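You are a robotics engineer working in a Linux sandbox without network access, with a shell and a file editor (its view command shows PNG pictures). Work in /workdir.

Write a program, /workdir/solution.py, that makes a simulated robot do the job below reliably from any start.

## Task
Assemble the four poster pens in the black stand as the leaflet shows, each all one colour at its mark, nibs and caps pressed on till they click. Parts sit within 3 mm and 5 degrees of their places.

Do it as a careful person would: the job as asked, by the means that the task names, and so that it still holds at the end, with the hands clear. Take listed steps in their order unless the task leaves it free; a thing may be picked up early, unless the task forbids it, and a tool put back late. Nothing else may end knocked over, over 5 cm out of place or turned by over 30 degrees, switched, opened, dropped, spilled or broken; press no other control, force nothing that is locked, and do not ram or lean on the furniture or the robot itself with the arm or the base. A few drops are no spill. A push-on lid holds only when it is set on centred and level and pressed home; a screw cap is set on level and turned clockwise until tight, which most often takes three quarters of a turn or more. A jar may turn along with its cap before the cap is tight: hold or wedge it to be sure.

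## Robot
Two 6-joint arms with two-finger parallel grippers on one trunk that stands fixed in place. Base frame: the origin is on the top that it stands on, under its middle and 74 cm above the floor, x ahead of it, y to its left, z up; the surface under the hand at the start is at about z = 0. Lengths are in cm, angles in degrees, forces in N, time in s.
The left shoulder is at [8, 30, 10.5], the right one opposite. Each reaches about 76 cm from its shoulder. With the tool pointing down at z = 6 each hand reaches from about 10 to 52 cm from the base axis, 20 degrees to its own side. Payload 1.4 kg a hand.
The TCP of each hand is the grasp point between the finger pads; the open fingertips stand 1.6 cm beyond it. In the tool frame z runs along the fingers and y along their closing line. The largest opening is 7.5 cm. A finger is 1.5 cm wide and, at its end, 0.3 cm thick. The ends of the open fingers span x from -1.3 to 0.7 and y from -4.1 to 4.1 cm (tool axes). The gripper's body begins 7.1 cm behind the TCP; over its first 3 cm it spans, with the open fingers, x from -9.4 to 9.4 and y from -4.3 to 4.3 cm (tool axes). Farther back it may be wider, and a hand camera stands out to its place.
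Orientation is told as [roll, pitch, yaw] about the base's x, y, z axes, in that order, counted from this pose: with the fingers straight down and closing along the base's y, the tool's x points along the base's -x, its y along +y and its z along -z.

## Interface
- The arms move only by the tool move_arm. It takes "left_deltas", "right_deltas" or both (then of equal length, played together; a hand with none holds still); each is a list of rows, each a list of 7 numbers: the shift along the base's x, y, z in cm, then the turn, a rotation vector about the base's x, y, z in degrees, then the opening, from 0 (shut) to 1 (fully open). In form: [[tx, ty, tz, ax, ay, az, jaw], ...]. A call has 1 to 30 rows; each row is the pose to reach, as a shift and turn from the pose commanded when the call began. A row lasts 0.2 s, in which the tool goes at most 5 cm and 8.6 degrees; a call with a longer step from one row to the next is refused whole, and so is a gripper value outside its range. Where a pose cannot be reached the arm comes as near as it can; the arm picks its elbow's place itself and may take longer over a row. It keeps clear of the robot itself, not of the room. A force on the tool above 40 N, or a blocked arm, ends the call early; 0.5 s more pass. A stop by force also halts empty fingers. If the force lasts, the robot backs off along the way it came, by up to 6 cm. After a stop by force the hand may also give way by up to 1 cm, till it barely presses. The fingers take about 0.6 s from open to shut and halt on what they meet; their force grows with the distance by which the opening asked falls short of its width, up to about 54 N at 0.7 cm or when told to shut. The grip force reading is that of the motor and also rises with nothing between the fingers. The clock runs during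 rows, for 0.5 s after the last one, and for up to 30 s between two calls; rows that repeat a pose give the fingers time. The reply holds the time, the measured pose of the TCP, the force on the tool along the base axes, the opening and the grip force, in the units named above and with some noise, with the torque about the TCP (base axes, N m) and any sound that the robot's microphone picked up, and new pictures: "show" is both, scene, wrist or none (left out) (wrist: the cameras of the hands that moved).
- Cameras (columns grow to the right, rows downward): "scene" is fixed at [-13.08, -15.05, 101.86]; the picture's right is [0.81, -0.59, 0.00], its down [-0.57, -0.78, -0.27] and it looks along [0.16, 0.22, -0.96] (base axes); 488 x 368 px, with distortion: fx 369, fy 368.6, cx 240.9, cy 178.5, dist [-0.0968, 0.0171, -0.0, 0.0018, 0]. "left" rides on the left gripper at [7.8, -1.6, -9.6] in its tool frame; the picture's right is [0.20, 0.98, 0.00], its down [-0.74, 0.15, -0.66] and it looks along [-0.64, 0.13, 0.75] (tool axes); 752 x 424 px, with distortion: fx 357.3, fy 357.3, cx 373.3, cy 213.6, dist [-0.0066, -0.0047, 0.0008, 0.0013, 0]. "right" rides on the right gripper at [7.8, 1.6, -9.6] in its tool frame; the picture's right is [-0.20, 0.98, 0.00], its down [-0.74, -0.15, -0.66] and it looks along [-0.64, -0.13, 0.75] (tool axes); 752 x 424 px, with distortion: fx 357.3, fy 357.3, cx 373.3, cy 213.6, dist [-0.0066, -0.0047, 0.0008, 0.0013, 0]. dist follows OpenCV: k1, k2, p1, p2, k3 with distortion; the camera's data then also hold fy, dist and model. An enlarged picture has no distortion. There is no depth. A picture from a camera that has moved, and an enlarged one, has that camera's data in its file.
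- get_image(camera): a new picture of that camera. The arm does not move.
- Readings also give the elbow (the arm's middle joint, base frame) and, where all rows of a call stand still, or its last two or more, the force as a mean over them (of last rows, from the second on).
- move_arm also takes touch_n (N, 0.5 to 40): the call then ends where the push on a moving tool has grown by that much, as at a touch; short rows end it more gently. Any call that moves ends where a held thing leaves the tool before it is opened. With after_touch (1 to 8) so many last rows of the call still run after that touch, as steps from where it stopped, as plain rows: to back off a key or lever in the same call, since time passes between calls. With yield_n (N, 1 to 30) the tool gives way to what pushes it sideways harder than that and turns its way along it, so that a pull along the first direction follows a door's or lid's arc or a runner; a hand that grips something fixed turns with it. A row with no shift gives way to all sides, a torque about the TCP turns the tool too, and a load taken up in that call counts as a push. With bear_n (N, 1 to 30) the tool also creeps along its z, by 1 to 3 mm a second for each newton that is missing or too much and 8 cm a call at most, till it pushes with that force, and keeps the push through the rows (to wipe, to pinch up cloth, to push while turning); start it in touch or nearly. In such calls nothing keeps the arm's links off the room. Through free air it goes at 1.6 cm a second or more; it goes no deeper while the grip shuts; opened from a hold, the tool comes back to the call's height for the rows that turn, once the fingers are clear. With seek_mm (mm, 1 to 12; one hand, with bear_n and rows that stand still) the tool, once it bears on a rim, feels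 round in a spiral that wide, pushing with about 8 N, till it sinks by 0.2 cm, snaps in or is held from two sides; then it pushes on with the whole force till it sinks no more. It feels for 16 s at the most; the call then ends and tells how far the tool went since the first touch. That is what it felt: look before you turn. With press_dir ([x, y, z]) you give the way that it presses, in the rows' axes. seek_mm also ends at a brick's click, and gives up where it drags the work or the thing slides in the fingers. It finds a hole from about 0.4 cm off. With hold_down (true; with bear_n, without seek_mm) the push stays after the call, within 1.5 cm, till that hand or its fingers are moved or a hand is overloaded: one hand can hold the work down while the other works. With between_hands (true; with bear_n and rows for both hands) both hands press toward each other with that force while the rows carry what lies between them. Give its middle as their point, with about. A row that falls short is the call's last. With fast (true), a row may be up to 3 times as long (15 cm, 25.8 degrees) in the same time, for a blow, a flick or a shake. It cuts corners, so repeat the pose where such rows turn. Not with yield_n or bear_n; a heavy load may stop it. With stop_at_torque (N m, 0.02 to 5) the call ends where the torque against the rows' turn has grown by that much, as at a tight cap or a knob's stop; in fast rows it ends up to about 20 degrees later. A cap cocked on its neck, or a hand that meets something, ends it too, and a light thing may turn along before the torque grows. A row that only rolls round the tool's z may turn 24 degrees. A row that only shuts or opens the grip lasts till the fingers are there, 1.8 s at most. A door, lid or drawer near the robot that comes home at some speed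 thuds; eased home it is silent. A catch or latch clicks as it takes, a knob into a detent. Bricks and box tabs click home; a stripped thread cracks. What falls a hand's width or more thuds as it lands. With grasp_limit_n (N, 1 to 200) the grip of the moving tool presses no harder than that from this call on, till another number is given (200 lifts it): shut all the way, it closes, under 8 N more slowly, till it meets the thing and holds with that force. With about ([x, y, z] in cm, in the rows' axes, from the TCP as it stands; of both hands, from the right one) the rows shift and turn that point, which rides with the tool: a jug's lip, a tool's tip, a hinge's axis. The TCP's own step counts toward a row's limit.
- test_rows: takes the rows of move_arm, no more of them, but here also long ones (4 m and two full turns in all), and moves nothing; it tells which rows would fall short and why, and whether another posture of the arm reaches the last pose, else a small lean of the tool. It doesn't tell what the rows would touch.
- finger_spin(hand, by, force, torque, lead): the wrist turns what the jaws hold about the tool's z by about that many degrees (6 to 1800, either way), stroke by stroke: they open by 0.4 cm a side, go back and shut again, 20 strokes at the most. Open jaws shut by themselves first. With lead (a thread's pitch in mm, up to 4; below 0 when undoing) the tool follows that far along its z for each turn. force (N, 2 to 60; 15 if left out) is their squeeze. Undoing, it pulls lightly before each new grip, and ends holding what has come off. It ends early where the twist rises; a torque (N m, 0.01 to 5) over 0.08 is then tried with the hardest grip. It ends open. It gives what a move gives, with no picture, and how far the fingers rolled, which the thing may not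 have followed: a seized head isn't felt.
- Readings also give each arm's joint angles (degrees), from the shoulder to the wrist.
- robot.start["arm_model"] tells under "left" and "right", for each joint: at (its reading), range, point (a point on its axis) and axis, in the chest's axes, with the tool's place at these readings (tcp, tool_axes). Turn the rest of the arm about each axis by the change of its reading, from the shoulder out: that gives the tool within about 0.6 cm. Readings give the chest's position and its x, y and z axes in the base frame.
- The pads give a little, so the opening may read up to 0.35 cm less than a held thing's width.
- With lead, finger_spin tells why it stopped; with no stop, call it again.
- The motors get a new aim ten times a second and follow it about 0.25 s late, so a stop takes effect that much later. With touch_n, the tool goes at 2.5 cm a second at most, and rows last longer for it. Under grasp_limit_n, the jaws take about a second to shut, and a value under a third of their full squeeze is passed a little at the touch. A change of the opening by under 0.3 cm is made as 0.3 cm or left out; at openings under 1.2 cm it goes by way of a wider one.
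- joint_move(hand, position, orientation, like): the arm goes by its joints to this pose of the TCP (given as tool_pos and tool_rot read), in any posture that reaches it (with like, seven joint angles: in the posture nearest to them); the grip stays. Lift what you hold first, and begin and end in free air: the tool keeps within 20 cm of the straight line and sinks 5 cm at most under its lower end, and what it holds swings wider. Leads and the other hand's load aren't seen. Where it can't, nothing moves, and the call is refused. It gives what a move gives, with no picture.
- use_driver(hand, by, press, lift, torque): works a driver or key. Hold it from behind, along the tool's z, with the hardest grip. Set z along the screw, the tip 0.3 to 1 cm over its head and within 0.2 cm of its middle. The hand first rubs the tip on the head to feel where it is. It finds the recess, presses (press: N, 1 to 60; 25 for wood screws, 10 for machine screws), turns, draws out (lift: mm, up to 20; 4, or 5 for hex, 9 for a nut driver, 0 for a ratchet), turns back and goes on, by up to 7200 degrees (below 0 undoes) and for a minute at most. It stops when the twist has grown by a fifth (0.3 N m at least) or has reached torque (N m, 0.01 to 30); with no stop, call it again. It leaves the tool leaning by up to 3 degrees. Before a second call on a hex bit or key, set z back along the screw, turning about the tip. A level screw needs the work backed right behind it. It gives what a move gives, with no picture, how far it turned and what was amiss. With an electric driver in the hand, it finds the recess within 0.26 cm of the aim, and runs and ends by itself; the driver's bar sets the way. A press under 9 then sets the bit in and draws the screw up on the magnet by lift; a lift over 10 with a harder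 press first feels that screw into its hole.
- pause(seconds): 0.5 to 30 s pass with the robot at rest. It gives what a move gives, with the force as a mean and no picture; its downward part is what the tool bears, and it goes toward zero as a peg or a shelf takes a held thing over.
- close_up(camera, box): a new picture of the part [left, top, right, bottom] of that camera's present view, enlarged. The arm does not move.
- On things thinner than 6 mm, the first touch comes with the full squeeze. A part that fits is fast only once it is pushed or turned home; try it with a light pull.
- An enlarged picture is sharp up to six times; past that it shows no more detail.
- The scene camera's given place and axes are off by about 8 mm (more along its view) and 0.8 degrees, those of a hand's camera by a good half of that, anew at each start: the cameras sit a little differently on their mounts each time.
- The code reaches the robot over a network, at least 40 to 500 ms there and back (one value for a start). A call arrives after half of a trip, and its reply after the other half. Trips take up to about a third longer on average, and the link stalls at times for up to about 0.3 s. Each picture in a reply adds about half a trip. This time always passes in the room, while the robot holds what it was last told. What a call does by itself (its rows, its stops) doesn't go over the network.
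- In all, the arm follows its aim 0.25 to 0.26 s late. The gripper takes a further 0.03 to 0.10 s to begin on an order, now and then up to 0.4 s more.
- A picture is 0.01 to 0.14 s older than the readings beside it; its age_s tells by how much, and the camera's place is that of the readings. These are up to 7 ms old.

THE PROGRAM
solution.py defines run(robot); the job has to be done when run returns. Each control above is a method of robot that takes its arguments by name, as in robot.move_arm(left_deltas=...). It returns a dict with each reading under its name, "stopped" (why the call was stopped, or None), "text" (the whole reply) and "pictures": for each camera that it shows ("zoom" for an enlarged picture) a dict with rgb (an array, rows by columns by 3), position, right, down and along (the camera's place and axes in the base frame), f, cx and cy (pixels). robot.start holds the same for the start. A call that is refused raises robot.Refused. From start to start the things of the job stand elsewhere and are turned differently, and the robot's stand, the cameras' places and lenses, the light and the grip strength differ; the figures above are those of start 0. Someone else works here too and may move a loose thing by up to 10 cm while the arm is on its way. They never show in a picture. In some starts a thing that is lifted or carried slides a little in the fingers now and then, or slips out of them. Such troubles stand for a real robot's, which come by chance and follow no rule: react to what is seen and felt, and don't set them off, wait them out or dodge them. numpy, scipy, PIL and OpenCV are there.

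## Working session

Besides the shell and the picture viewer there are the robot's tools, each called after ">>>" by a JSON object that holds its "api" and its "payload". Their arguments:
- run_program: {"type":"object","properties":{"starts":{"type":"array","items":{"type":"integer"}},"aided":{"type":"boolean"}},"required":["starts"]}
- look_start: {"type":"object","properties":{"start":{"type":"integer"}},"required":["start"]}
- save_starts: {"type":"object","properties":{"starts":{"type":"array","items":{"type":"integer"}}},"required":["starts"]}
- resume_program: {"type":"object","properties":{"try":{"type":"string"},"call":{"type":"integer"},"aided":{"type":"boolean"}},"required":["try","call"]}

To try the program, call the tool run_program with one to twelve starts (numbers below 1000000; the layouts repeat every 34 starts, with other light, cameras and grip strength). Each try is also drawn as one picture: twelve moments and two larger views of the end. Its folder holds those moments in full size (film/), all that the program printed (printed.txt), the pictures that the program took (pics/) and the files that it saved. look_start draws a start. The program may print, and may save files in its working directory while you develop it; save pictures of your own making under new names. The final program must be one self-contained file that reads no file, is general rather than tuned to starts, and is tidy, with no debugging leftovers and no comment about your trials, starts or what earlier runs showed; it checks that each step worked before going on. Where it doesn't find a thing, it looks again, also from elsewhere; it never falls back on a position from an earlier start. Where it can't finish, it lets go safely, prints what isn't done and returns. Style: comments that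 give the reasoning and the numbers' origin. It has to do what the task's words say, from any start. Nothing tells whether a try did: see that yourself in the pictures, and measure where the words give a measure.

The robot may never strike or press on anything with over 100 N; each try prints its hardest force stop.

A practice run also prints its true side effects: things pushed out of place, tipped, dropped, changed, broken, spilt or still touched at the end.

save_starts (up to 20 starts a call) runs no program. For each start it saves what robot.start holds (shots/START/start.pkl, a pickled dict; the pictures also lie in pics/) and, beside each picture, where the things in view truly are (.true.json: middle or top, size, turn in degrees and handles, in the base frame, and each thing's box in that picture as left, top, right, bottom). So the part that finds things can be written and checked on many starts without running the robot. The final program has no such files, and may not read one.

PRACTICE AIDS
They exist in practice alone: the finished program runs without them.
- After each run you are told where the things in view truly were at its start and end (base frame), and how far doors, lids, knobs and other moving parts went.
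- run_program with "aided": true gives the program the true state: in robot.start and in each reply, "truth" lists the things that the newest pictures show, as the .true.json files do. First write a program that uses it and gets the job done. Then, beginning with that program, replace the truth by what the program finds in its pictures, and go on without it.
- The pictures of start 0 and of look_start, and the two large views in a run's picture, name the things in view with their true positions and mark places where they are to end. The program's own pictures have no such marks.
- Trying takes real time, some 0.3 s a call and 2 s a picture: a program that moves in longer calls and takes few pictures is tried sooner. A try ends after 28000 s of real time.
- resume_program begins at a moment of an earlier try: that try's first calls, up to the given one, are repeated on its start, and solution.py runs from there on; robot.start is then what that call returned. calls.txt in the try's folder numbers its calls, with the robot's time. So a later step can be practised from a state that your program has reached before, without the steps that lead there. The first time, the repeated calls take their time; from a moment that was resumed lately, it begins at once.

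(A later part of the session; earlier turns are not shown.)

```bash
cd /workdir && ls && wc -l src/*.py && cat dev/mk.sh && cat dev/full.py && cat dev/common.py && cat dev/ed.py && cat dev/tr.sh
```

```text
__pycache__
dev
pics
runs
shots
solution.py
src
start0
tmp
   162 src/10_geom.py
   216 src/20_space.py
   192 src/30_view.py
   182 src/35_colour.py
   153 src/40_arm.py
   105 src/45_calib.py
   152 src/50_parts.py
   240 src/55_find.py
   363 src/60_cell.py
   270 src/70_grips.py
   550 src/80_job.py
  2585 total
#!/bin/bash
cd /workdir; cat src/*.py dev/common.py "$@" > solution.py; python3 -m py_compile solution.py
def run(robot):
    import time
    job=Job(robot)
    try: job.work();job.finish()
    except Exception: note(traceback.format_exc());print(LOG[-1][-300:])
    print('troubles',sum('TROUBLE' in l for l in LOG),'blocked',LOG.count('blocked'),'cpu %d'%time.process_time(),'MB',__import__('resource').getrusage(0).ru_maxrss>>10)
    dump(job)


import pickle
np.set_printoptions(precision=2, suppress=True, linewidth=170)
def pack(v): return dict(rgb=cv2.imencode('.png',v.rgb)[1],f=v.f,centre=v.centre,dist=v.dist,q=v.q,opening=v.opening,side=v.arm.side,white=v.white)
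def calib_of(cell): return dict(arms={a.side:(a.errors,a.base,a.mount,a.finger_mount) for a in cell.arms},racks=[r.top for r in cell.racks],parts={p.name:p.pose for p in cell.parts.values()},fitted=[p.name for p in cell.parts.values() if p.fitted],stand=cell.stand,leaflet=None if cell.leaflet is None else (cell.leaflet.pose,cell.leaflet.half*2))
def set_calib(cell,c):
    for a in cell.arms: a.errors,a.base,a.mount,a.finger_mount=[np.array(x) for x in c['arms'][a.side]]
    cell.stand=np.array(c['stand']);cell.racks=[Rack(t) for t in c.get('racks',[])]
    for p in cell.parts.values(): p.pose=c.get('parts',{}).get(p.name);p.sought=p.pose is None;p.fitted=p.name in c.get('fitted',[])
    if c['leaflet'] is not None: cell.leaflet=Box(np.array(c['leaflet'][0]),c['leaflet'][1],.3)
import base64
def resumed(robot,blob):
    for side in SIDES:
        if side not in robot.start.get('pictures',{}): robot.start.setdefault('pictures',{})[side]=robot.get_image(camera=side)['pictures'][side]
    cell=Job(robot);cell.surveyed=True;set_calib(cell,pickle.loads(base64.b64decode(blob)));return cell
LOG=[];SHOTS=[]
def note(*a):
    if not a: return
    LOG.append(' '.join(str(np.round(x,2)) if isinstance(x,(float,np.floating,np.ndarray)) else str(x) for x in a))
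    if globals().get('ECHO'): print(LOG[-1])
def note_miss(m,tag=''):
    t='%s(%d %d %d)'%(tag,*np.round(m*100))
    if LOG and LOG[-1].startswith('   miss'): LOG[-1]+=' '+t
    else: LOG.append('   miss '+t)
TRACE=[]
def note_text(reply,arm):
    TRACE.append((arm.side,arm.command.copy(),arm.q.copy(),len(LOG),reply["time_s"],reply[arm.side+"_ft_force"]))
    for l in reply['text'].split('\n'):
        if not l.startswith(('stops so','left_','right_','time_s','chest','head pan','left joints','right joints')) and l.strip() and 'was blocked' not in l and not l.startswith(('Moved','moved')): note('  TEXT',l[:200])
def note_fit(what,view,part,fit):
    if fit is None: return
    if not hasattr(view,'shot'): view.shot=1;SHOTS.append((pack(view),view.arm.local.copy(),[]))
    SHOTS[-1][2].append((what,part.name,inverse(view.camera)@fit.pose))
    note(what,'#%d'%(len(SHOTS)-1),part.name,'m%.2f f%.2f n%d'%(getattr(fit,'merit',0),fit.found,fit.count),fit.pose[:3,3],'tilt %.1f'%angle_between(fit.pose[:3,2],Z))
def dump(cell,name='state.pkl'):
    open('log.txt','w').write('\n'.join(LOG)+'\n')
    pickle.dump(dict(calib=calib_of(cell),views=[pack(v) for v in cell.views],trace=TRACE,shots=SHOTS),open(name,'wb'))
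import traceback
def dump_stage(job,name):
    pickle.dump(dict(calib=calib_of(job),views=[]),open(name+'.pkl','wb'));return len(TRACE),max(a.reply['time_s'] for a in job.arms)
def sub(f,*pairs):
    s=open(f).read()
    for a,b in zip(pairs[::2],pairs[1::2]):
        assert a in s,(f,a)
        s=s.replace(a,b)
    open(f,'w').write(s)
def cut(f,a,b,new):
    s=open(f).read();i=s.index(a);j=s.index(b,i) if b else len(s);open(f,'w').write(s[:i]+new+s[j:])
#!/bin/bash
# troubles with the plan before them
for d in "$@"; do echo "== $d"; grep -n "^plan\|TROUBLE\|STOP\|^put down\|^lost\|moved \[\|NO WAY\|^blocked" $d/log.txt | grep -v ":   moved" | cut -c1-130 | awk '{ n=$0; sub(/^[0-9]+:/,"",n); if (n ~ /^plan/) {p=$0; b=0} else if (n ~ /^blocked/) {b++; if (b==3) {print p " BLOCKED3"; }} else { if (p!="") print p; p=""; print $0 } }' | sed 's/ *\[[^]]*\]$//'; done
```

```bash
cd /workdir && sed -n 1,420p src/80_job.py
```

```text
# ------------------------------------------------------------------------------------------------
# The assembly
# ------------------------------------------------------------------------------------------------

# For each shape: what it goes into or onto, the height of its foot over that one's foot when it is
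# home, and how far above that the two first meet. The barrel's height counts from the table.
SEATS = {BARREL: (None, HOLE_FLOOR, STAND_SIZE[2] - HOLE_FLOOR), CORE: (BARREL, 0.35, 8.85),
         NIB: (BARREL, 8.4, 0.8), CAP: (NIB, 1.08, 3.0)}
HOVER = 1.8  # above the meeting place: more than the arm sags, plus the calibration's error
CORE_DEPTH = 5.0  # the fingers cannot follow the core into the barrel; from there it slides home
CARRY_FORCE, ROUGH_FORCE = 30, 12
AWKWARD = 8  # the cost of a plan for a nib that lies in the open is about 7
RISKY = 5.5  # the cost of a rough grip with a finger that has a millimetre to spare
PATIENCE = 10  # tries for each part


def between_pads(held):
    """The nearest pose (tool frame) that flat pads allow: the axis in their middle plane."""
    return shift(held[:3, 3] * [1, 0, 1]) @ turn(1, np.degrees(np.arctan2(held[0, 2], held[2, 2])))


def upright_at(tool, held, place):
    """The tool pose nearest to this one in which the held part stands upright at place."""
    now = tool @ held
    axis = np.cross(now[:3, 2], Z)
    straight = twist(np.r_[0, 0, 0, unit(axis) * angle_between(now[:3, 2], Z)]) @ now
    return pose(straight[:3, :3], place) @ inverse(held)


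def correct(views, move):
    """Moves the arm of these pictures within the model of the room."""
    views[0].arm.local = move @ views[0].arm.local
    for view in views:
        view.place()


def steady_fit(views, part, start, prior, solids, spread, others):
    """The part's fit; if much of its outline is missing there, the best one from the other starts."""
    fit = fit_part(views, part, start, solids, spread, 0.5, prior)
    if fit.found < 0.8:
        note_fit("doubt", views[-1], part, fit)
        fits = [fit_part(views, part, other, solids, spread, 0.4) for other in others]
        better = [new for new in fits if new.found > fit.found + 0.1 and new.found * new.count > fit.found * fit.count]
        fit = max(better, key=lambda new: new.found**2 * new.count, default=fit)
    return fit


class Insertion:
    """Puts the held part into or onto its place, guided by the hand's camera."""

    def __init__(self, job, arm):
        self.job, self.arm, self.part, self.base = job, arm, arm.part, job.base_of(arm.part)
        self.entry, self.gripped = SEATS[self.part.shape][2], arm.held
        self.planned = self.sighted = None  # the tool's pose with the part at its goal; the base as first seen

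    def over_seat(self, height):
        """The tool's pose in which the held part is this high above where it first meets its place."""
        return upright_at(self.planned, self.arm.held, self.job.seat(self.part) + (self.entry + height) * Z)

    def aim(self, first):
        """Measures the held part and its place in one picture, so that the arm's errors cancel."""
        job, arm, part = self.job, self.arm, self.part
        mouth, hiding = job.seat(part) + self.entry * Z, part.solids(arm.tool @ arm.held)
        views = [arm.look()] if first else []
        anchored = first and job.anchor(views, STAND, hiding)
        shown = [part.shape.hull(arm.tool @ arm.held), circle(mouth, 1, 8)[0]] + [mouth - 3.5 * Z] * bool(self.base)
        views.append(arm.frame(np.vstack(shown), 0.9))
        seen = self.sight_base(views, hiding, anchored) if self.base else job.anchor(views, STAND, hiding, 0.3)
        if first and not seen:
            job.stand_in_doubt = True
            raise Trouble("the place for the %s is not where it was" % part.name)
        # The part may have slid or swung between the pads.
        view, grip = views[-1], shift(carry(inverse(arm.held), [FINGERTIP / 2])[0] * Z)
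        last = view.tool @ arm.held
        others = [last @ grip @ shift(slid * Z) @ turn(1, swing) @ inverse(grip)
                  for slid, swing in grid([-1.4, -0.7, 0, 0.7], [-20, -12, -5, 0, 5, 12, 20])]
        fit = steady_fit([view], part, last, view.tool @ self.gripped, job.solids(), [0.3, 0.2, 0.3, 2, 3], others)
        note_fit("held", view, part, fit)
        note("   moved in hand", untwist(inverse(last) @ fit.pose), "off", fit.pose[:3, 3] - job.seat(part))
        if fit.found > 0.5:
            arm.held = inverse(view.tool) @ fit.pose
            if first or length(fit.pose[:3, 3] - last[:3, 3]) > 0.25:
                self.gripped = arm.held

    def sight_base(self, views, hiding, anchored):
        """Measures the part that is to take the held one. Against the leaflet's pens a fit may go astray."""
        base, first = self.base, self.sighted is None
        spread = [0.1, 0.1, 0.03, 0.3, 0.3] if not first else [0.15, 0.15, 0.05, 1, 1] if anchored else [0.4, 0.4, 0.15, 1, 1]
        across = unit(np.cross(base.pose[:3, 3] - views[-1].camera[:3, 3], Z))
        others = [shift(aside * across + up * Z) @ base.pose for aside, up in grid([-0.9, -0.45, 0, 0.45, 0.9], [-0.4, 0, 0.4])]
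        fit = steady_fit(views, base, base.pose, self.sighted, self.job.solids([base]) + hiding, spread, others)
        note_fit("target", views[-1], base, fit)
        note("   moved", untwist(inverse(base.pose) @ fit.pose))
        seen = fit.found > 0.55 and fit.count > 20
        base.pose = fit.pose if seen else base.pose
        if first or length(base.pose[:3, 3] - self.sighted[:3, 3]) > 0.25:
            self.sighted = base.pose
        return seen or anchored and fit.count <= 20  # if it is hidden, the stand tells where it is

    def enter(self, depth, aside):
        """Lowers the held part by up to 0.8 cm past the rim of its place; False if that is in its way."""
        return all(self.arm.settle(shift(aside) @ self.over_seat(height), (np.inf, 0.24), 2)
                   for height in np.linspace(0.1, -min(depth, 0.8), 4))

    def sink(self, depth):
        """Lowers the held part on to this depth, and lets its place guide it; False if it sticks."""
        arm = self.arm
        for _ in range(12):
            left = -arm.miss(self.over_seat(-depth))[2]
            if left < 0.24 or arm.bearing:
                break
            arm.slide(upright_at(arm.tool, arm.held, (arm.tool @ arm.held)[:3, 3] - min(left, 0.7) * Z))
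        return left < 0.7

    def search_pattern(self):
        """Offsets to try in turn, in a widening spiral.

        Seen from the side, a part's distance is known from its size alone: that scatters by 0.2 cm, and
        makes the part go too far by as much. So then the spiral is drawn out along the line of sight."""
        sight = (self.arm.tool @ self.arm.held)[:3, 3] - (self.arm.tool @ self.arm.mount)[:3, 3]
        side_on, ahead = ramp(angle_between(sight, -Z), 50, 70), unit(sight * [1, 1, 0])
        for attempt, further in enumerate([-0.2, -0.45, 0.05, -0.7, 0.3, -0.3, -0.05, -0.55, 0.2, -0.2, -0.8, 0.45]):
            a, b, _ = carry(turn(2, 137 * attempt), [0.07 * np.sqrt(max(attempt - 1, 0)) * X])[0]
            yield (a + side_on * (further - a)) * ahead + b * (1 - 0.6 * side_on) * np.cross(Z, ahead)

    def make(self):
        job, arm, part = self.job, self.arm, self.part
        goal, rise = job.way_in(part)
        self.planned, cost = placings(job, arm, part, arm.held, arm.opening, goal, rise)
        if cost == np.inf:
            raise Trouble("the hand has no room to put the %s in" % part.name)
        job.go(arm, arm.joints_for(raised(self.planned, rise)))
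        self.aim(True)
        arm.snapped = False
        arm.settle(self.over_seat(0.9), (0.3, 0.3), 3)
        # The wrist is too soft to slide a part that has caught on the rim, so it lifts off and tries anew.
        # Going steadily down keeps the joints' friction on one side, and the errors small.
        for aside in self.search_pattern():
            above = arm.command
            for height in (0.6, 0.35):
                arm.slide(shift(aside) @ self.over_seat(height))
            self.aim(False)
            depth = self.entry - (0.1 if part.shape is BARREL else 0.25)
            if part.shape is CORE:
                depth = min(CORE_DEPTH, carry(inverse(arm.held), PAD_RIM)[:, 2].min() - 0.4)
            if self.enter(depth, aside) and self.sink(depth):
                part.fitted = True
                note("in", aside, (arm.tool @ arm.held)[:3, 3] - job.seat(part), arm.force, "ahead", ((arm.tool @ arm.held)[:3, 3] - job.seat(part)) @ unit(((arm.tool @ arm.held)[:3, 3] - (arm.tool @ arm.mount)[:3, 3]) * [1, 1, 0]))
                return
            note("blocked")
            arm.play(np.linspace(arm.command, above, 4)[1:])
            arm.slide(self.over_seat(1.0))
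        part.certainty = 0
        raise Trouble("the %s does not go in" % part.name)


class Job(Cell):
    stand_in_doubt, last_trouble = False, None

    def base_of(self, part):
        return self.parts.get((SEATS[part.shape][0], part.colour))

    def seat(self, part):
        """Where the part's foot is to end. A pen may lean a little, so its top is what counts."""
        _, height, entry = SEATS[part.shape]
        if part.shape is BARREL:
            return carry(self.stand, [[SLOT_X[part.colour], HOLE_Y, height]])[0]
        return carry(self.base_of(part).pose, [(height + entry) * Z])[0] - entry * Z

    def way_in(self, part):
        """The part's pose where the fingers let go, and how far above that it hovers."""
        entry = SEATS[part.shape][2]
        depth = 2.5 if part.shape is CORE else entry
        return shift(self.seat(part) + (entry - depth) * Z), depth + HOVER

    def seats(self, part):
        """A part that got lost may have come to rest in its own place."""
        base = self.base_of(part)
        return super().seats(part) + ([shift(self.seat(part))] if base and base.fitted and part.shape is not CORE else [])

    def anchor(self, views, mark, hiding=(), spread=1.0):
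        """Corrects the arm's calibration where it is now, by the stand or a rack in its pictures."""
        solids = self.solids([mark]) + list(hiding)
        known, outline = (self.stand, stand_outline(solids)) if mark is STAND else (mark.top, mark.outline(solids))
        fit = fit_outline(views, outline, known, spread * np.array([0.5, 0.5, 0.4, 0.8, 0.8, 1]), 0.7 * spread)
        note("anchor", "stand" if mark is STAND else "rack", "f%.2f n%d" % (fit.found, fit.count), untwist(inverse(known) @ fit.pose))
        if fit.found < 0.6 or fit.count < 15:
            return False
        correct(views, known @ inverse(fit.pose))
        return True

    def inspect(self, arm, part):
        """Measures a resting part, and its near neighbours, from the waiting hand."""
        marks = sorted([STAND] + self.racks,
                       key=lambda mark: length((self.stand if mark is STAND else mark.top)[:2, 3] - part.pose[:2, 3]))
        wide = arm.look()
        anchored = any(self.anchor([wide], mark) for mark in marks[:2])
        hull = part.shape.hull(part.pose)
        near = [other for other in self.parts.values() if other is not part and not other.fitted
                and any(solid.distance(hull).min() < 2 for solid in other.solids())]
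        view = arm.frame(np.vstack([other.shape.hull(other.pose) for other in [part] + near]), 1.0)
        solids = self.solids([part])
        fit = fit_part([view], part, part.pose, solids, reach=0.6)
        if fit.merit < SURE[part.shape] and not part.fitted:
            note_fit("doubt", view, part, fit)
            unknown = unexplained(view, self.screens(), [other for other in self.parts.values() if other is not part])
            fit = max([fit] + [found for found, _ in self.finds(view, part, unknown, solids)], key=lambda fit: fit.merit)
        note_fit("inspect", view, part, fit)
        at = fit.pose if part.fitted else self.rested(view, part, fit.pose)
        if fit.merit < SURE[part.shape] - 0.15 or at is None:
            if part.fitted:  # the stand tells where it should be, and the fingers will tell if it is
                return
            part.lose(part.pose)
            raise Trouble("the %s is not where it was" % part.name)
        # So near, the part's size tells its distance as well as an anchor does, and better than the calibration.
        correct([view], shift((0.5 if anchored else 1) * (at - fit.pose)[:3, 3]))
        note("   rested", (at - fit.pose)[:3, 3])
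        part.move_to(at)
        if abs(at[2, 2]) < 0.9 or part.certainty < 1:
            part.pose = part.weigh(part.pose, way_round(view, part, part.pose, solids))
        for other in near:
            fit = fit_part([view], other, other.pose, self.solids([other]), reach=0.6)
            note_fit("near", view, other, fit)
            if fit.merit > SURE[other.shape] and (at := self.rested(view, other, fit.pose)) is not None:
                other.move_to(at)

    def reach_for(self, arm, goal, off):
        """Takes the fingers from where they wait to the part; if one lands on something, they try again a little aside."""
        for aside in (0, 0.15, -0.15, 0.3, -0.3):
            tool, waiting = goal @ shift(aside * Y), arm.command
            for share in np.linspace(1, 0, int(length(off)) + 2)[1:]:
                arm.settle(shift(share * off) @ tool, (0.25, 0.4) if share else (0.18, 0.12), 4)
                if arm.bearing:
                    break
            if arm.miss(tool)[2] > -0.35:
                return
            note("landed", arm.miss(tool), arm.force)
            arm.play(np.linspace(arm.command, waiting, 5)[1:])
            arm.settle(shift(off) @ tool, (0.4, 0.5), 2)
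        raise Trouble("the fingers do not get down")

    def grasp(self, part, pick, force):
        """Shuts the fingers on a part; gives the pick as it was finally made."""
        arm = pick.arm
        part.tried.append(pick.tool)
        self.go(arm, arm.joints_for(shift(pick.off) @ pick.tool))
        arm.set_jaw(pick.opening)
        self.inspect(arm, part)
        arm.interim = pick.interim
        pick = plan(self, part, pick.onward, pick.rough, pick)[0]
        if pick is None:
            raise Trouble("the %s needs another grip" % part.name)
        note("pick lean %d open %.2f cost %.2f" % (pick.lean, pick.opening, pick.cost))
        arm.set_jaw(pick.opening)
        self.reach_for(arm, pick.tool, pick.off)
        arm.set_jaw(0, grasp_limit_n=force)
        note("grip", arm.opening, arm.reply[arm.side + "_gripper_force"], arm.miss(pick.tool))
        # The pads give by up to 0.35 cm; in a rough grip the part may settle in any way.
        least, most = (HOLDS[part.shape][0], pick.width + 0.35) if pick.rough else (pick.width - 0.38, pick.width + 0.15)
        if not least < (width := arm.opening) < most:
            arm.set_jaw(pick.opening)
            self.back_off(arm, part)
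            if part.fitted and width < least:
                part.lose(part.pose)
            raise Trouble("the fingers missed the %s" % part.name)
        arm.part = part
        arm.held = pick.held if width > 2 * part.shape.radius + 0.1 and pick.rough else between_pads(inverse(arm.tool) @ part.pose)
        return pick

    def shove(self, part):
        """Pushes a lying part into the open, if there is a way; in any case it has to be found anew."""
        shove = plan_shove(self, part) if part.pose[2, 2] < 0.9 else None
        if shove:
            arm = shove[0]
            self.make_way(arm)
            arm.set_jaw(0)
            self.travel(arm, arm.joints_for(raised(shove[1], SHOVE_HOVER)))
            self.inspect(arm, part)
            shove = plan_shove(self, part, shove)
        part.lose(part.pose)
        if shove:
            arm, tool, way = shove
            self.reach_for(arm, tool, SHOVE_HOVER * Z)
            for share in np.linspace(0, 1, 7)[1:]:
                if length(arm.slide(shift(share * way) @ tool)) > 0.9:  # something is in the way
                    break
            arm.slide(raised(arm.tool, SHOVE_HOVER))

    def choose(self, part):
        """A pick for putting the part in or, if all of those are awkward, for laying it down elsewhere."""
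        if part.pose[0, 3] > NEAR_EDGE - 7:  # it has rolled far, and the hand needs room round it
            self.edge = max(self.edge, part.pose[0, 3] + 10)
        pick, cost = plan(self, part, self.way_in(part))
        if cost > AWKWARD and part.moves < PATIENCE:
            rough, rough_cost = plan(self, part, rough=True)
            options = [(rough, AWKWARD + 0.7 * rough_cost + 2 * part.moves)]
            if part.shape is CAP and part.pose[2, 2] < 0.9:  # stood up, it can be taken from above
                options += [plan(self, part, (shift(top + 0.6 * Z), 2.4)) for top in self.pedestals(part)]
            interim, interim_cost = min(options, key=lambda option: option[1])
            pick = dataclasses.replace(interim, interim=True) if interim_cost < cost else pick
        # A part that lies tight waits till its neighbours are gone; then shoves and risky grips take turns.
        if pick is None or pick.rough and pick.cost > RISKY and part.failures % 3 < 2:
            if part.failures:
                self.shove(part)
            raise Trouble("there is no grip for the %s" % part.name)
        return pick

    def fetch(self, part):
        """Gives the arm that holds the part, fit to be put in."""
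        while not (arm := self.holder(part)) or arm.interim:
            if arm:
                self.put_down(arm)
                continue
            pick = self.choose(part)
            pick = self.grasp(part, pick, ROUGH_FORCE if pick.rough else CARRY_FORCE)
            part.pose, start = None, pick.arm.tool
            for share in (1 / 3, 2 / 3, 1):
                pick.arm.slide(shift(share * pick.off) @ start)
        return arm

    def pedestals(self, part):
        """The top of the tall rack, once that is empty: up there the hand can lean 12 degrees more."""
        others = [other.shape.hull(other.pose) for other in self.parts.values() if other.pose is not None and other is not part]
        return [rack.top[:3, 3] for rack in self.racks
                if rack.height == RACK_HEIGHTS[1] and not any(rack.under(hull).any() for hull in others)]

    def free_spots(self, arm, part):
        """Open patches of the table round the racks, near to the arm but not too near to the robot."""
        row = [self.stand[1, 3]] + [rack.top[1, 3] for rack in self.racks]
        spots = grid(np.arange(14, 30, 1.5), np.arange(min(row) - 19, max(row) + 19, 1.5), [1])
        room = np.min([solid.distance(spots) for solid in self.solids()], 0)
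        worth = np.minimum(room, part.shape.length / 2 + 5) - abs(spots[:, 0] - 22) / 6 - [stretch(arm, shift(spot)) for spot in spots]
        for _ in range(4):
            yield spots[worth.argmax()] - Z
            worth[length(spots - spots[worth.argmax()]) < 9] = -99

    def ways_down(self, arm):
        """Yields poses of the held part on free spots, each with the tool's pose and a cost; easy ones first.

        The last 0.6 cm are gone by feel; from an awkward grip the part has to fall a little."""
        part, shape = arm.part, arm.part.shape
        spots = [*self.pedestals(part), *self.free_spots(arm, part)]
        for lift in (0.6, 1.1, 1.7, 2.5, 3.5):
            stances = [(0, 0)] * (lift < 1 and shape is not CORE) + [(shape.lying[0], heading) for heading in range(0, 360, 30)]
            options = []
            for spot, (tilt, heading) in itertools.product(spots, stances):
                goal = shift(spot) @ turn(2, heading) @ turn(1, tilt) @ shift(-Z * shape.length / 2)
                goal = raised(goal, spot[2] - shape.hull(goal)[:, 2].min())
                tool, cost = placings(self, arm, part, arm.held, arm.opening, raised(goal, lift), 2.4)
                cost = cost / 3 + lift + length(spot - arm.tool[:3, 3]) / 60
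                options += [(cost + self.random.uniform(0, 1.5) * (tilt > 0) - spot[2] / 4, goal, tool, cost)] * int(cost < np.inf)
            yield from [option[1:] for option in sorted(options, key=lambda option: option[0])[:30]]

    def put_down(self, arm):
        """Sets the held part down on the table, where it is easy to take again."""
        part, best = arm.part, (np.inf, None, None)
        for count, (goal, tool, cost) in enumerate(self.ways_down(arm)):
            part.pose, part.tried, arm.part = goal, [], None
            best = min(best, (cost + min(plan(self, part, self.way_in(part))[1], 25), goal, tool), key=lambda option: option[0])
            part.pose, arm.part = None, part
            if best[0] < AWKWARD - 2 + count / 3:
                break
        cost, goal, tool = best
        if tool is None:
            raise Trouble("there is no room to put the %s down" % part.name)
        note("put down", part.name, goal[:3, 3], goal[:3, 2], cost, (tool @ arm.held)[2, 3] - goal[2, 3])
        self.go(arm, arm.joints_for(raised(tool, 2.4)))
        for height in (1.5, 0.7, 0.1, -0.3, -0.6, -0.8):
            if not arm.bearing:
                arm.slide(raised(tool, height))
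        self.release(arm)
        part.pose, part.moves, part.mover = goal, part.moves + 1, arm

    def press(self, arm):
        """Pushes straight down on the held part, harder step by step, till it snaps."""
        part = arm.part
        arm.set_jaw(0, grasp_limit_n=200)
        rest = arm.command
        for force in range(6, 50, 3):
            if arm.snapped or arm.force > 35:  # the robot stops at 40 N
                break
            lead = pressing(arm, arm.q, self.seat(part), force) - arm.q
            if not arm.play(np.linspace(arm.command, rest + lead, 3)[1:]):
                break
            note("press", force, (arm.tool @ arm.held)[:3, 3] - self.seat(part), arm.reply[arm.side + "_ft_force"])
        arm.play(np.linspace(arm.command, rest, 5)[1:])
        part.clicked = arm.snapped

    def back_off(self, arm, part):
        """Takes the open fingers clear of the part, as far as the arm can."""
        start, off = arm.tool, way_off(arm, part, arm.tool)
        for share in (1 / 3, 1, 1):
            goal = shift(share * off) @ start
            if arm.room(arm.joints_for(goal)) < 0 or length(arm.slide(goal)) < 0.6 and share == 1:
                break

    def release(self, arm):
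        part, arm.part = arm.part, None
        part.pose = arm.tool @ arm.held
        arm.play([arm.q + 0.3 * (arm.command - arm.q)], jaw=arm.opening + 1.2)
        self.back_off(arm, part)

    def check(self, arm, part):
        """Looks whether the part is in its place; if the hand's view does not show it, from other sides."""
        shown = self.base_of(part) if part.shape is CORE else part
        part.pose, wides = shift(self.seat(part)), []
        hull = np.vstack([shown.shape.hull(shown.pose), part.pose[:3, 3] - Z])
        for _ in range(3):
            wides.append(self.look_over(hull[::7], wides, (16, 26)) if wides else arm.look())
            self.anchor(wides[-1:], STAND)
            views = [wides[-1], wides[-1].arm.frame(hull, 1.0)]
            fit = fit_part(views, shown, shown.pose, self.solids([shown]), [0.2, 0.2, 0.5, 2, 2])
            note_fit("check", views[-1], shown, fit)
            note("   off", fit.pose[:3, 3] - self.seat(shown))
            if fit.found > 0.55 and fit.count > 20 and length(fit.pose[:3, 3] - self.seat(shown)) < 0.8:
                shown.pose = fit.pose
                return
            if part.shape in (NIB, CAP):  # it has snapped, or else the fingers will feel for it
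                return
```

```bash
cd /workdir && sed -n 420,560p src/80_job.py
```

```text
                return
        part.lose(part.pose)
        self.stand_in_doubt = True
        raise Trouble("the %s is not in its place" % part.name)

    def holder(self, part):
        return next((arm for arm in self.arms if arm.part is part), None)

    def advance(self, part):
        """Takes a part from wherever it is to its place, and presses it home if it is one that snaps."""
        if self.stand_in_doubt:
            self.find_stand_again()
            self.stand_in_doubt = False
        if part.sought:
            self.search(part)
            part.fitted = length(part.pose[:3, 3] - self.seat(part)) < 0.8 and part.pose[2, 2] > 0.99
        if not part.fitted:
            arm = self.fetch(part)
            Insertion(self, arm).make()
            if part.shape in (NIB, CAP) and (arm.snapped or can_press(arm.tool)):
                self.press(arm)
            self.release(arm)
            self.check(arm, part)
        if not self.done(part):
            pick = plan(self, part)[0]
            if pick is None:
                raise Trouble("there is no grip to press the %s with" % part.name)
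            arm = pick.arm
            arm.snapped = False
            self.grasp(part, pick, 200)
            self.press(arm)
            self.release(arm)
            self.check(arm, part)
        if not self.done(part):
            raise Trouble("the %s did not snap" % part.name)

    def done(self, part):
        return part.fitted and (part.clicked or part.shape in (BARREL, CORE))

    def recover(self):
        """After a trouble: notes what has slipped out, and lifts the hands off the work."""
        for arm in self.arms:
            if arm.part:
                arm.play([arm.command] * 4)  # empty fingers have shut by then
                if arm.part.fitted:
                    self.release(arm)
                elif arm.opening < HOLDS[arm.part.shape][0]:
                    note("lost", arm.part.name, arm.tool[:3, 3])
                    arm.part.lose(arm.tool)
                    arm.part = None
            for _ in range(4):
                up = raised(arm.tool, 1.2)
                if self.space(arm, arm.opening).clearance(arm.q)[0] > 1 or arm.room(arm.joints_for(up)) < 0:
                    break
                arm.slide(up)

    def attempt(self, step, *arguments):
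        """Runs a step; after a trouble the hands are made safe, and False is given."""
        try:
            step(*arguments)
            return True
        except (Trouble, ValueError) as trouble:  # the latter from a fit to a picture that shows too little
            note("TROUBLE", trouble, "" if isinstance(trouble, Trouble) else traceback.format_exc())
            self.last_trouble = trouble
            with contextlib.suppress(Trouble):
                self.recover()
            return False

    def stage(self, shape):
        """One step of the leaflet, for all pens that have come this far."""
        before = SHAPES[:SHAPES.index(shape)]
        parts = [self.parts[shape, colour] for colour in range(4) if all(self.done(self.parts[s, colour]) for s in before)]
        while left := [part for part in parts if not self.done(part) and part.failures < PATIENCE]:
            # A part that gave trouble comes last: its neighbours may make room.
            part = min(left, key=lambda part: (part.failures, part.pose is None or part.pose[2, 2] < 0.9))
            # While it is in the hand it gets a second chance; after that, a new grip.
            if self.attempt(self.advance, part) or self.holder(part) and self.attempt(self.advance, part):
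                continue
            part.failures += 1
            part.trouble = self.last_trouble
            self.empty_hands()

    def empty_hands(self):
        """Puts down what is held; if no way to a free spot is found, then right below."""
        for arm in self.arms:
            for step in (self.put_down, self.put_down, self.put_down, self.let_go):
                if arm.part:
                    self.attempt(step, arm)

    def let_go(self, arm):
        """Lowers the held part as far as there is room, and opens the fingers there."""
        part, space = arm.part, self.space(arm, arm.opening)
        for _ in range(40):
            if arm.bearing or space.clearance(arm.joints_for(raised(arm.tool, -0.7)))[0] < 0:
                break
            arm.slide(raised(arm.tool, -0.7))
        self.release(arm)
        part.lose(part.pose)

    def work(self):
        for step in (self.measure_mounts, self.discover_stand, self.calibrate_on_stand, self.find_furniture, self.find_parts):
            if not any(self.attempt(step) for _ in range(5)):
                return
        note("SURVEYED", [part.name for part in self.parts.values() if part.pose is None], dump_stage(self, "survey"))
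        for shape in SHAPES:
            self.stage(shape)
            note("STAGE DONE", shape.name, dump_stage(self, shape.name))
        # What was wedged in may be free, now that the other parts are gone.
        for part in self.parts.values():
            part.failures = min(part.failures, PATIENCE - 3)
        for shape in SHAPES:
            self.stage(shape)

    def finish(self):
        """Folds the empty hands away, and tells what is not done."""
        self.empty_hands()
        for arm in sorted(self.arms, key=lambda arm: -abs(arm.q - parked(arm.side)).max()):
            any(self.attempt(self.travel, arm, parked(arm.side)) for _ in range(3))
        undone = [part for part in self.parts.values() if not self.done(part)]
        if not self.surveyed:
            print("Nothing is assembled: %s." % self.last_trouble)
        for part in undone if self.surveyed else ():
            print("Not done: the %s (%s)." % (part.name, part.trouble or "the step before it is not done"))
        if not undone:
            print("All four pens are assembled.")


def run(robot):
    job = Job(robot)
    job.work()
    job.finish()
```

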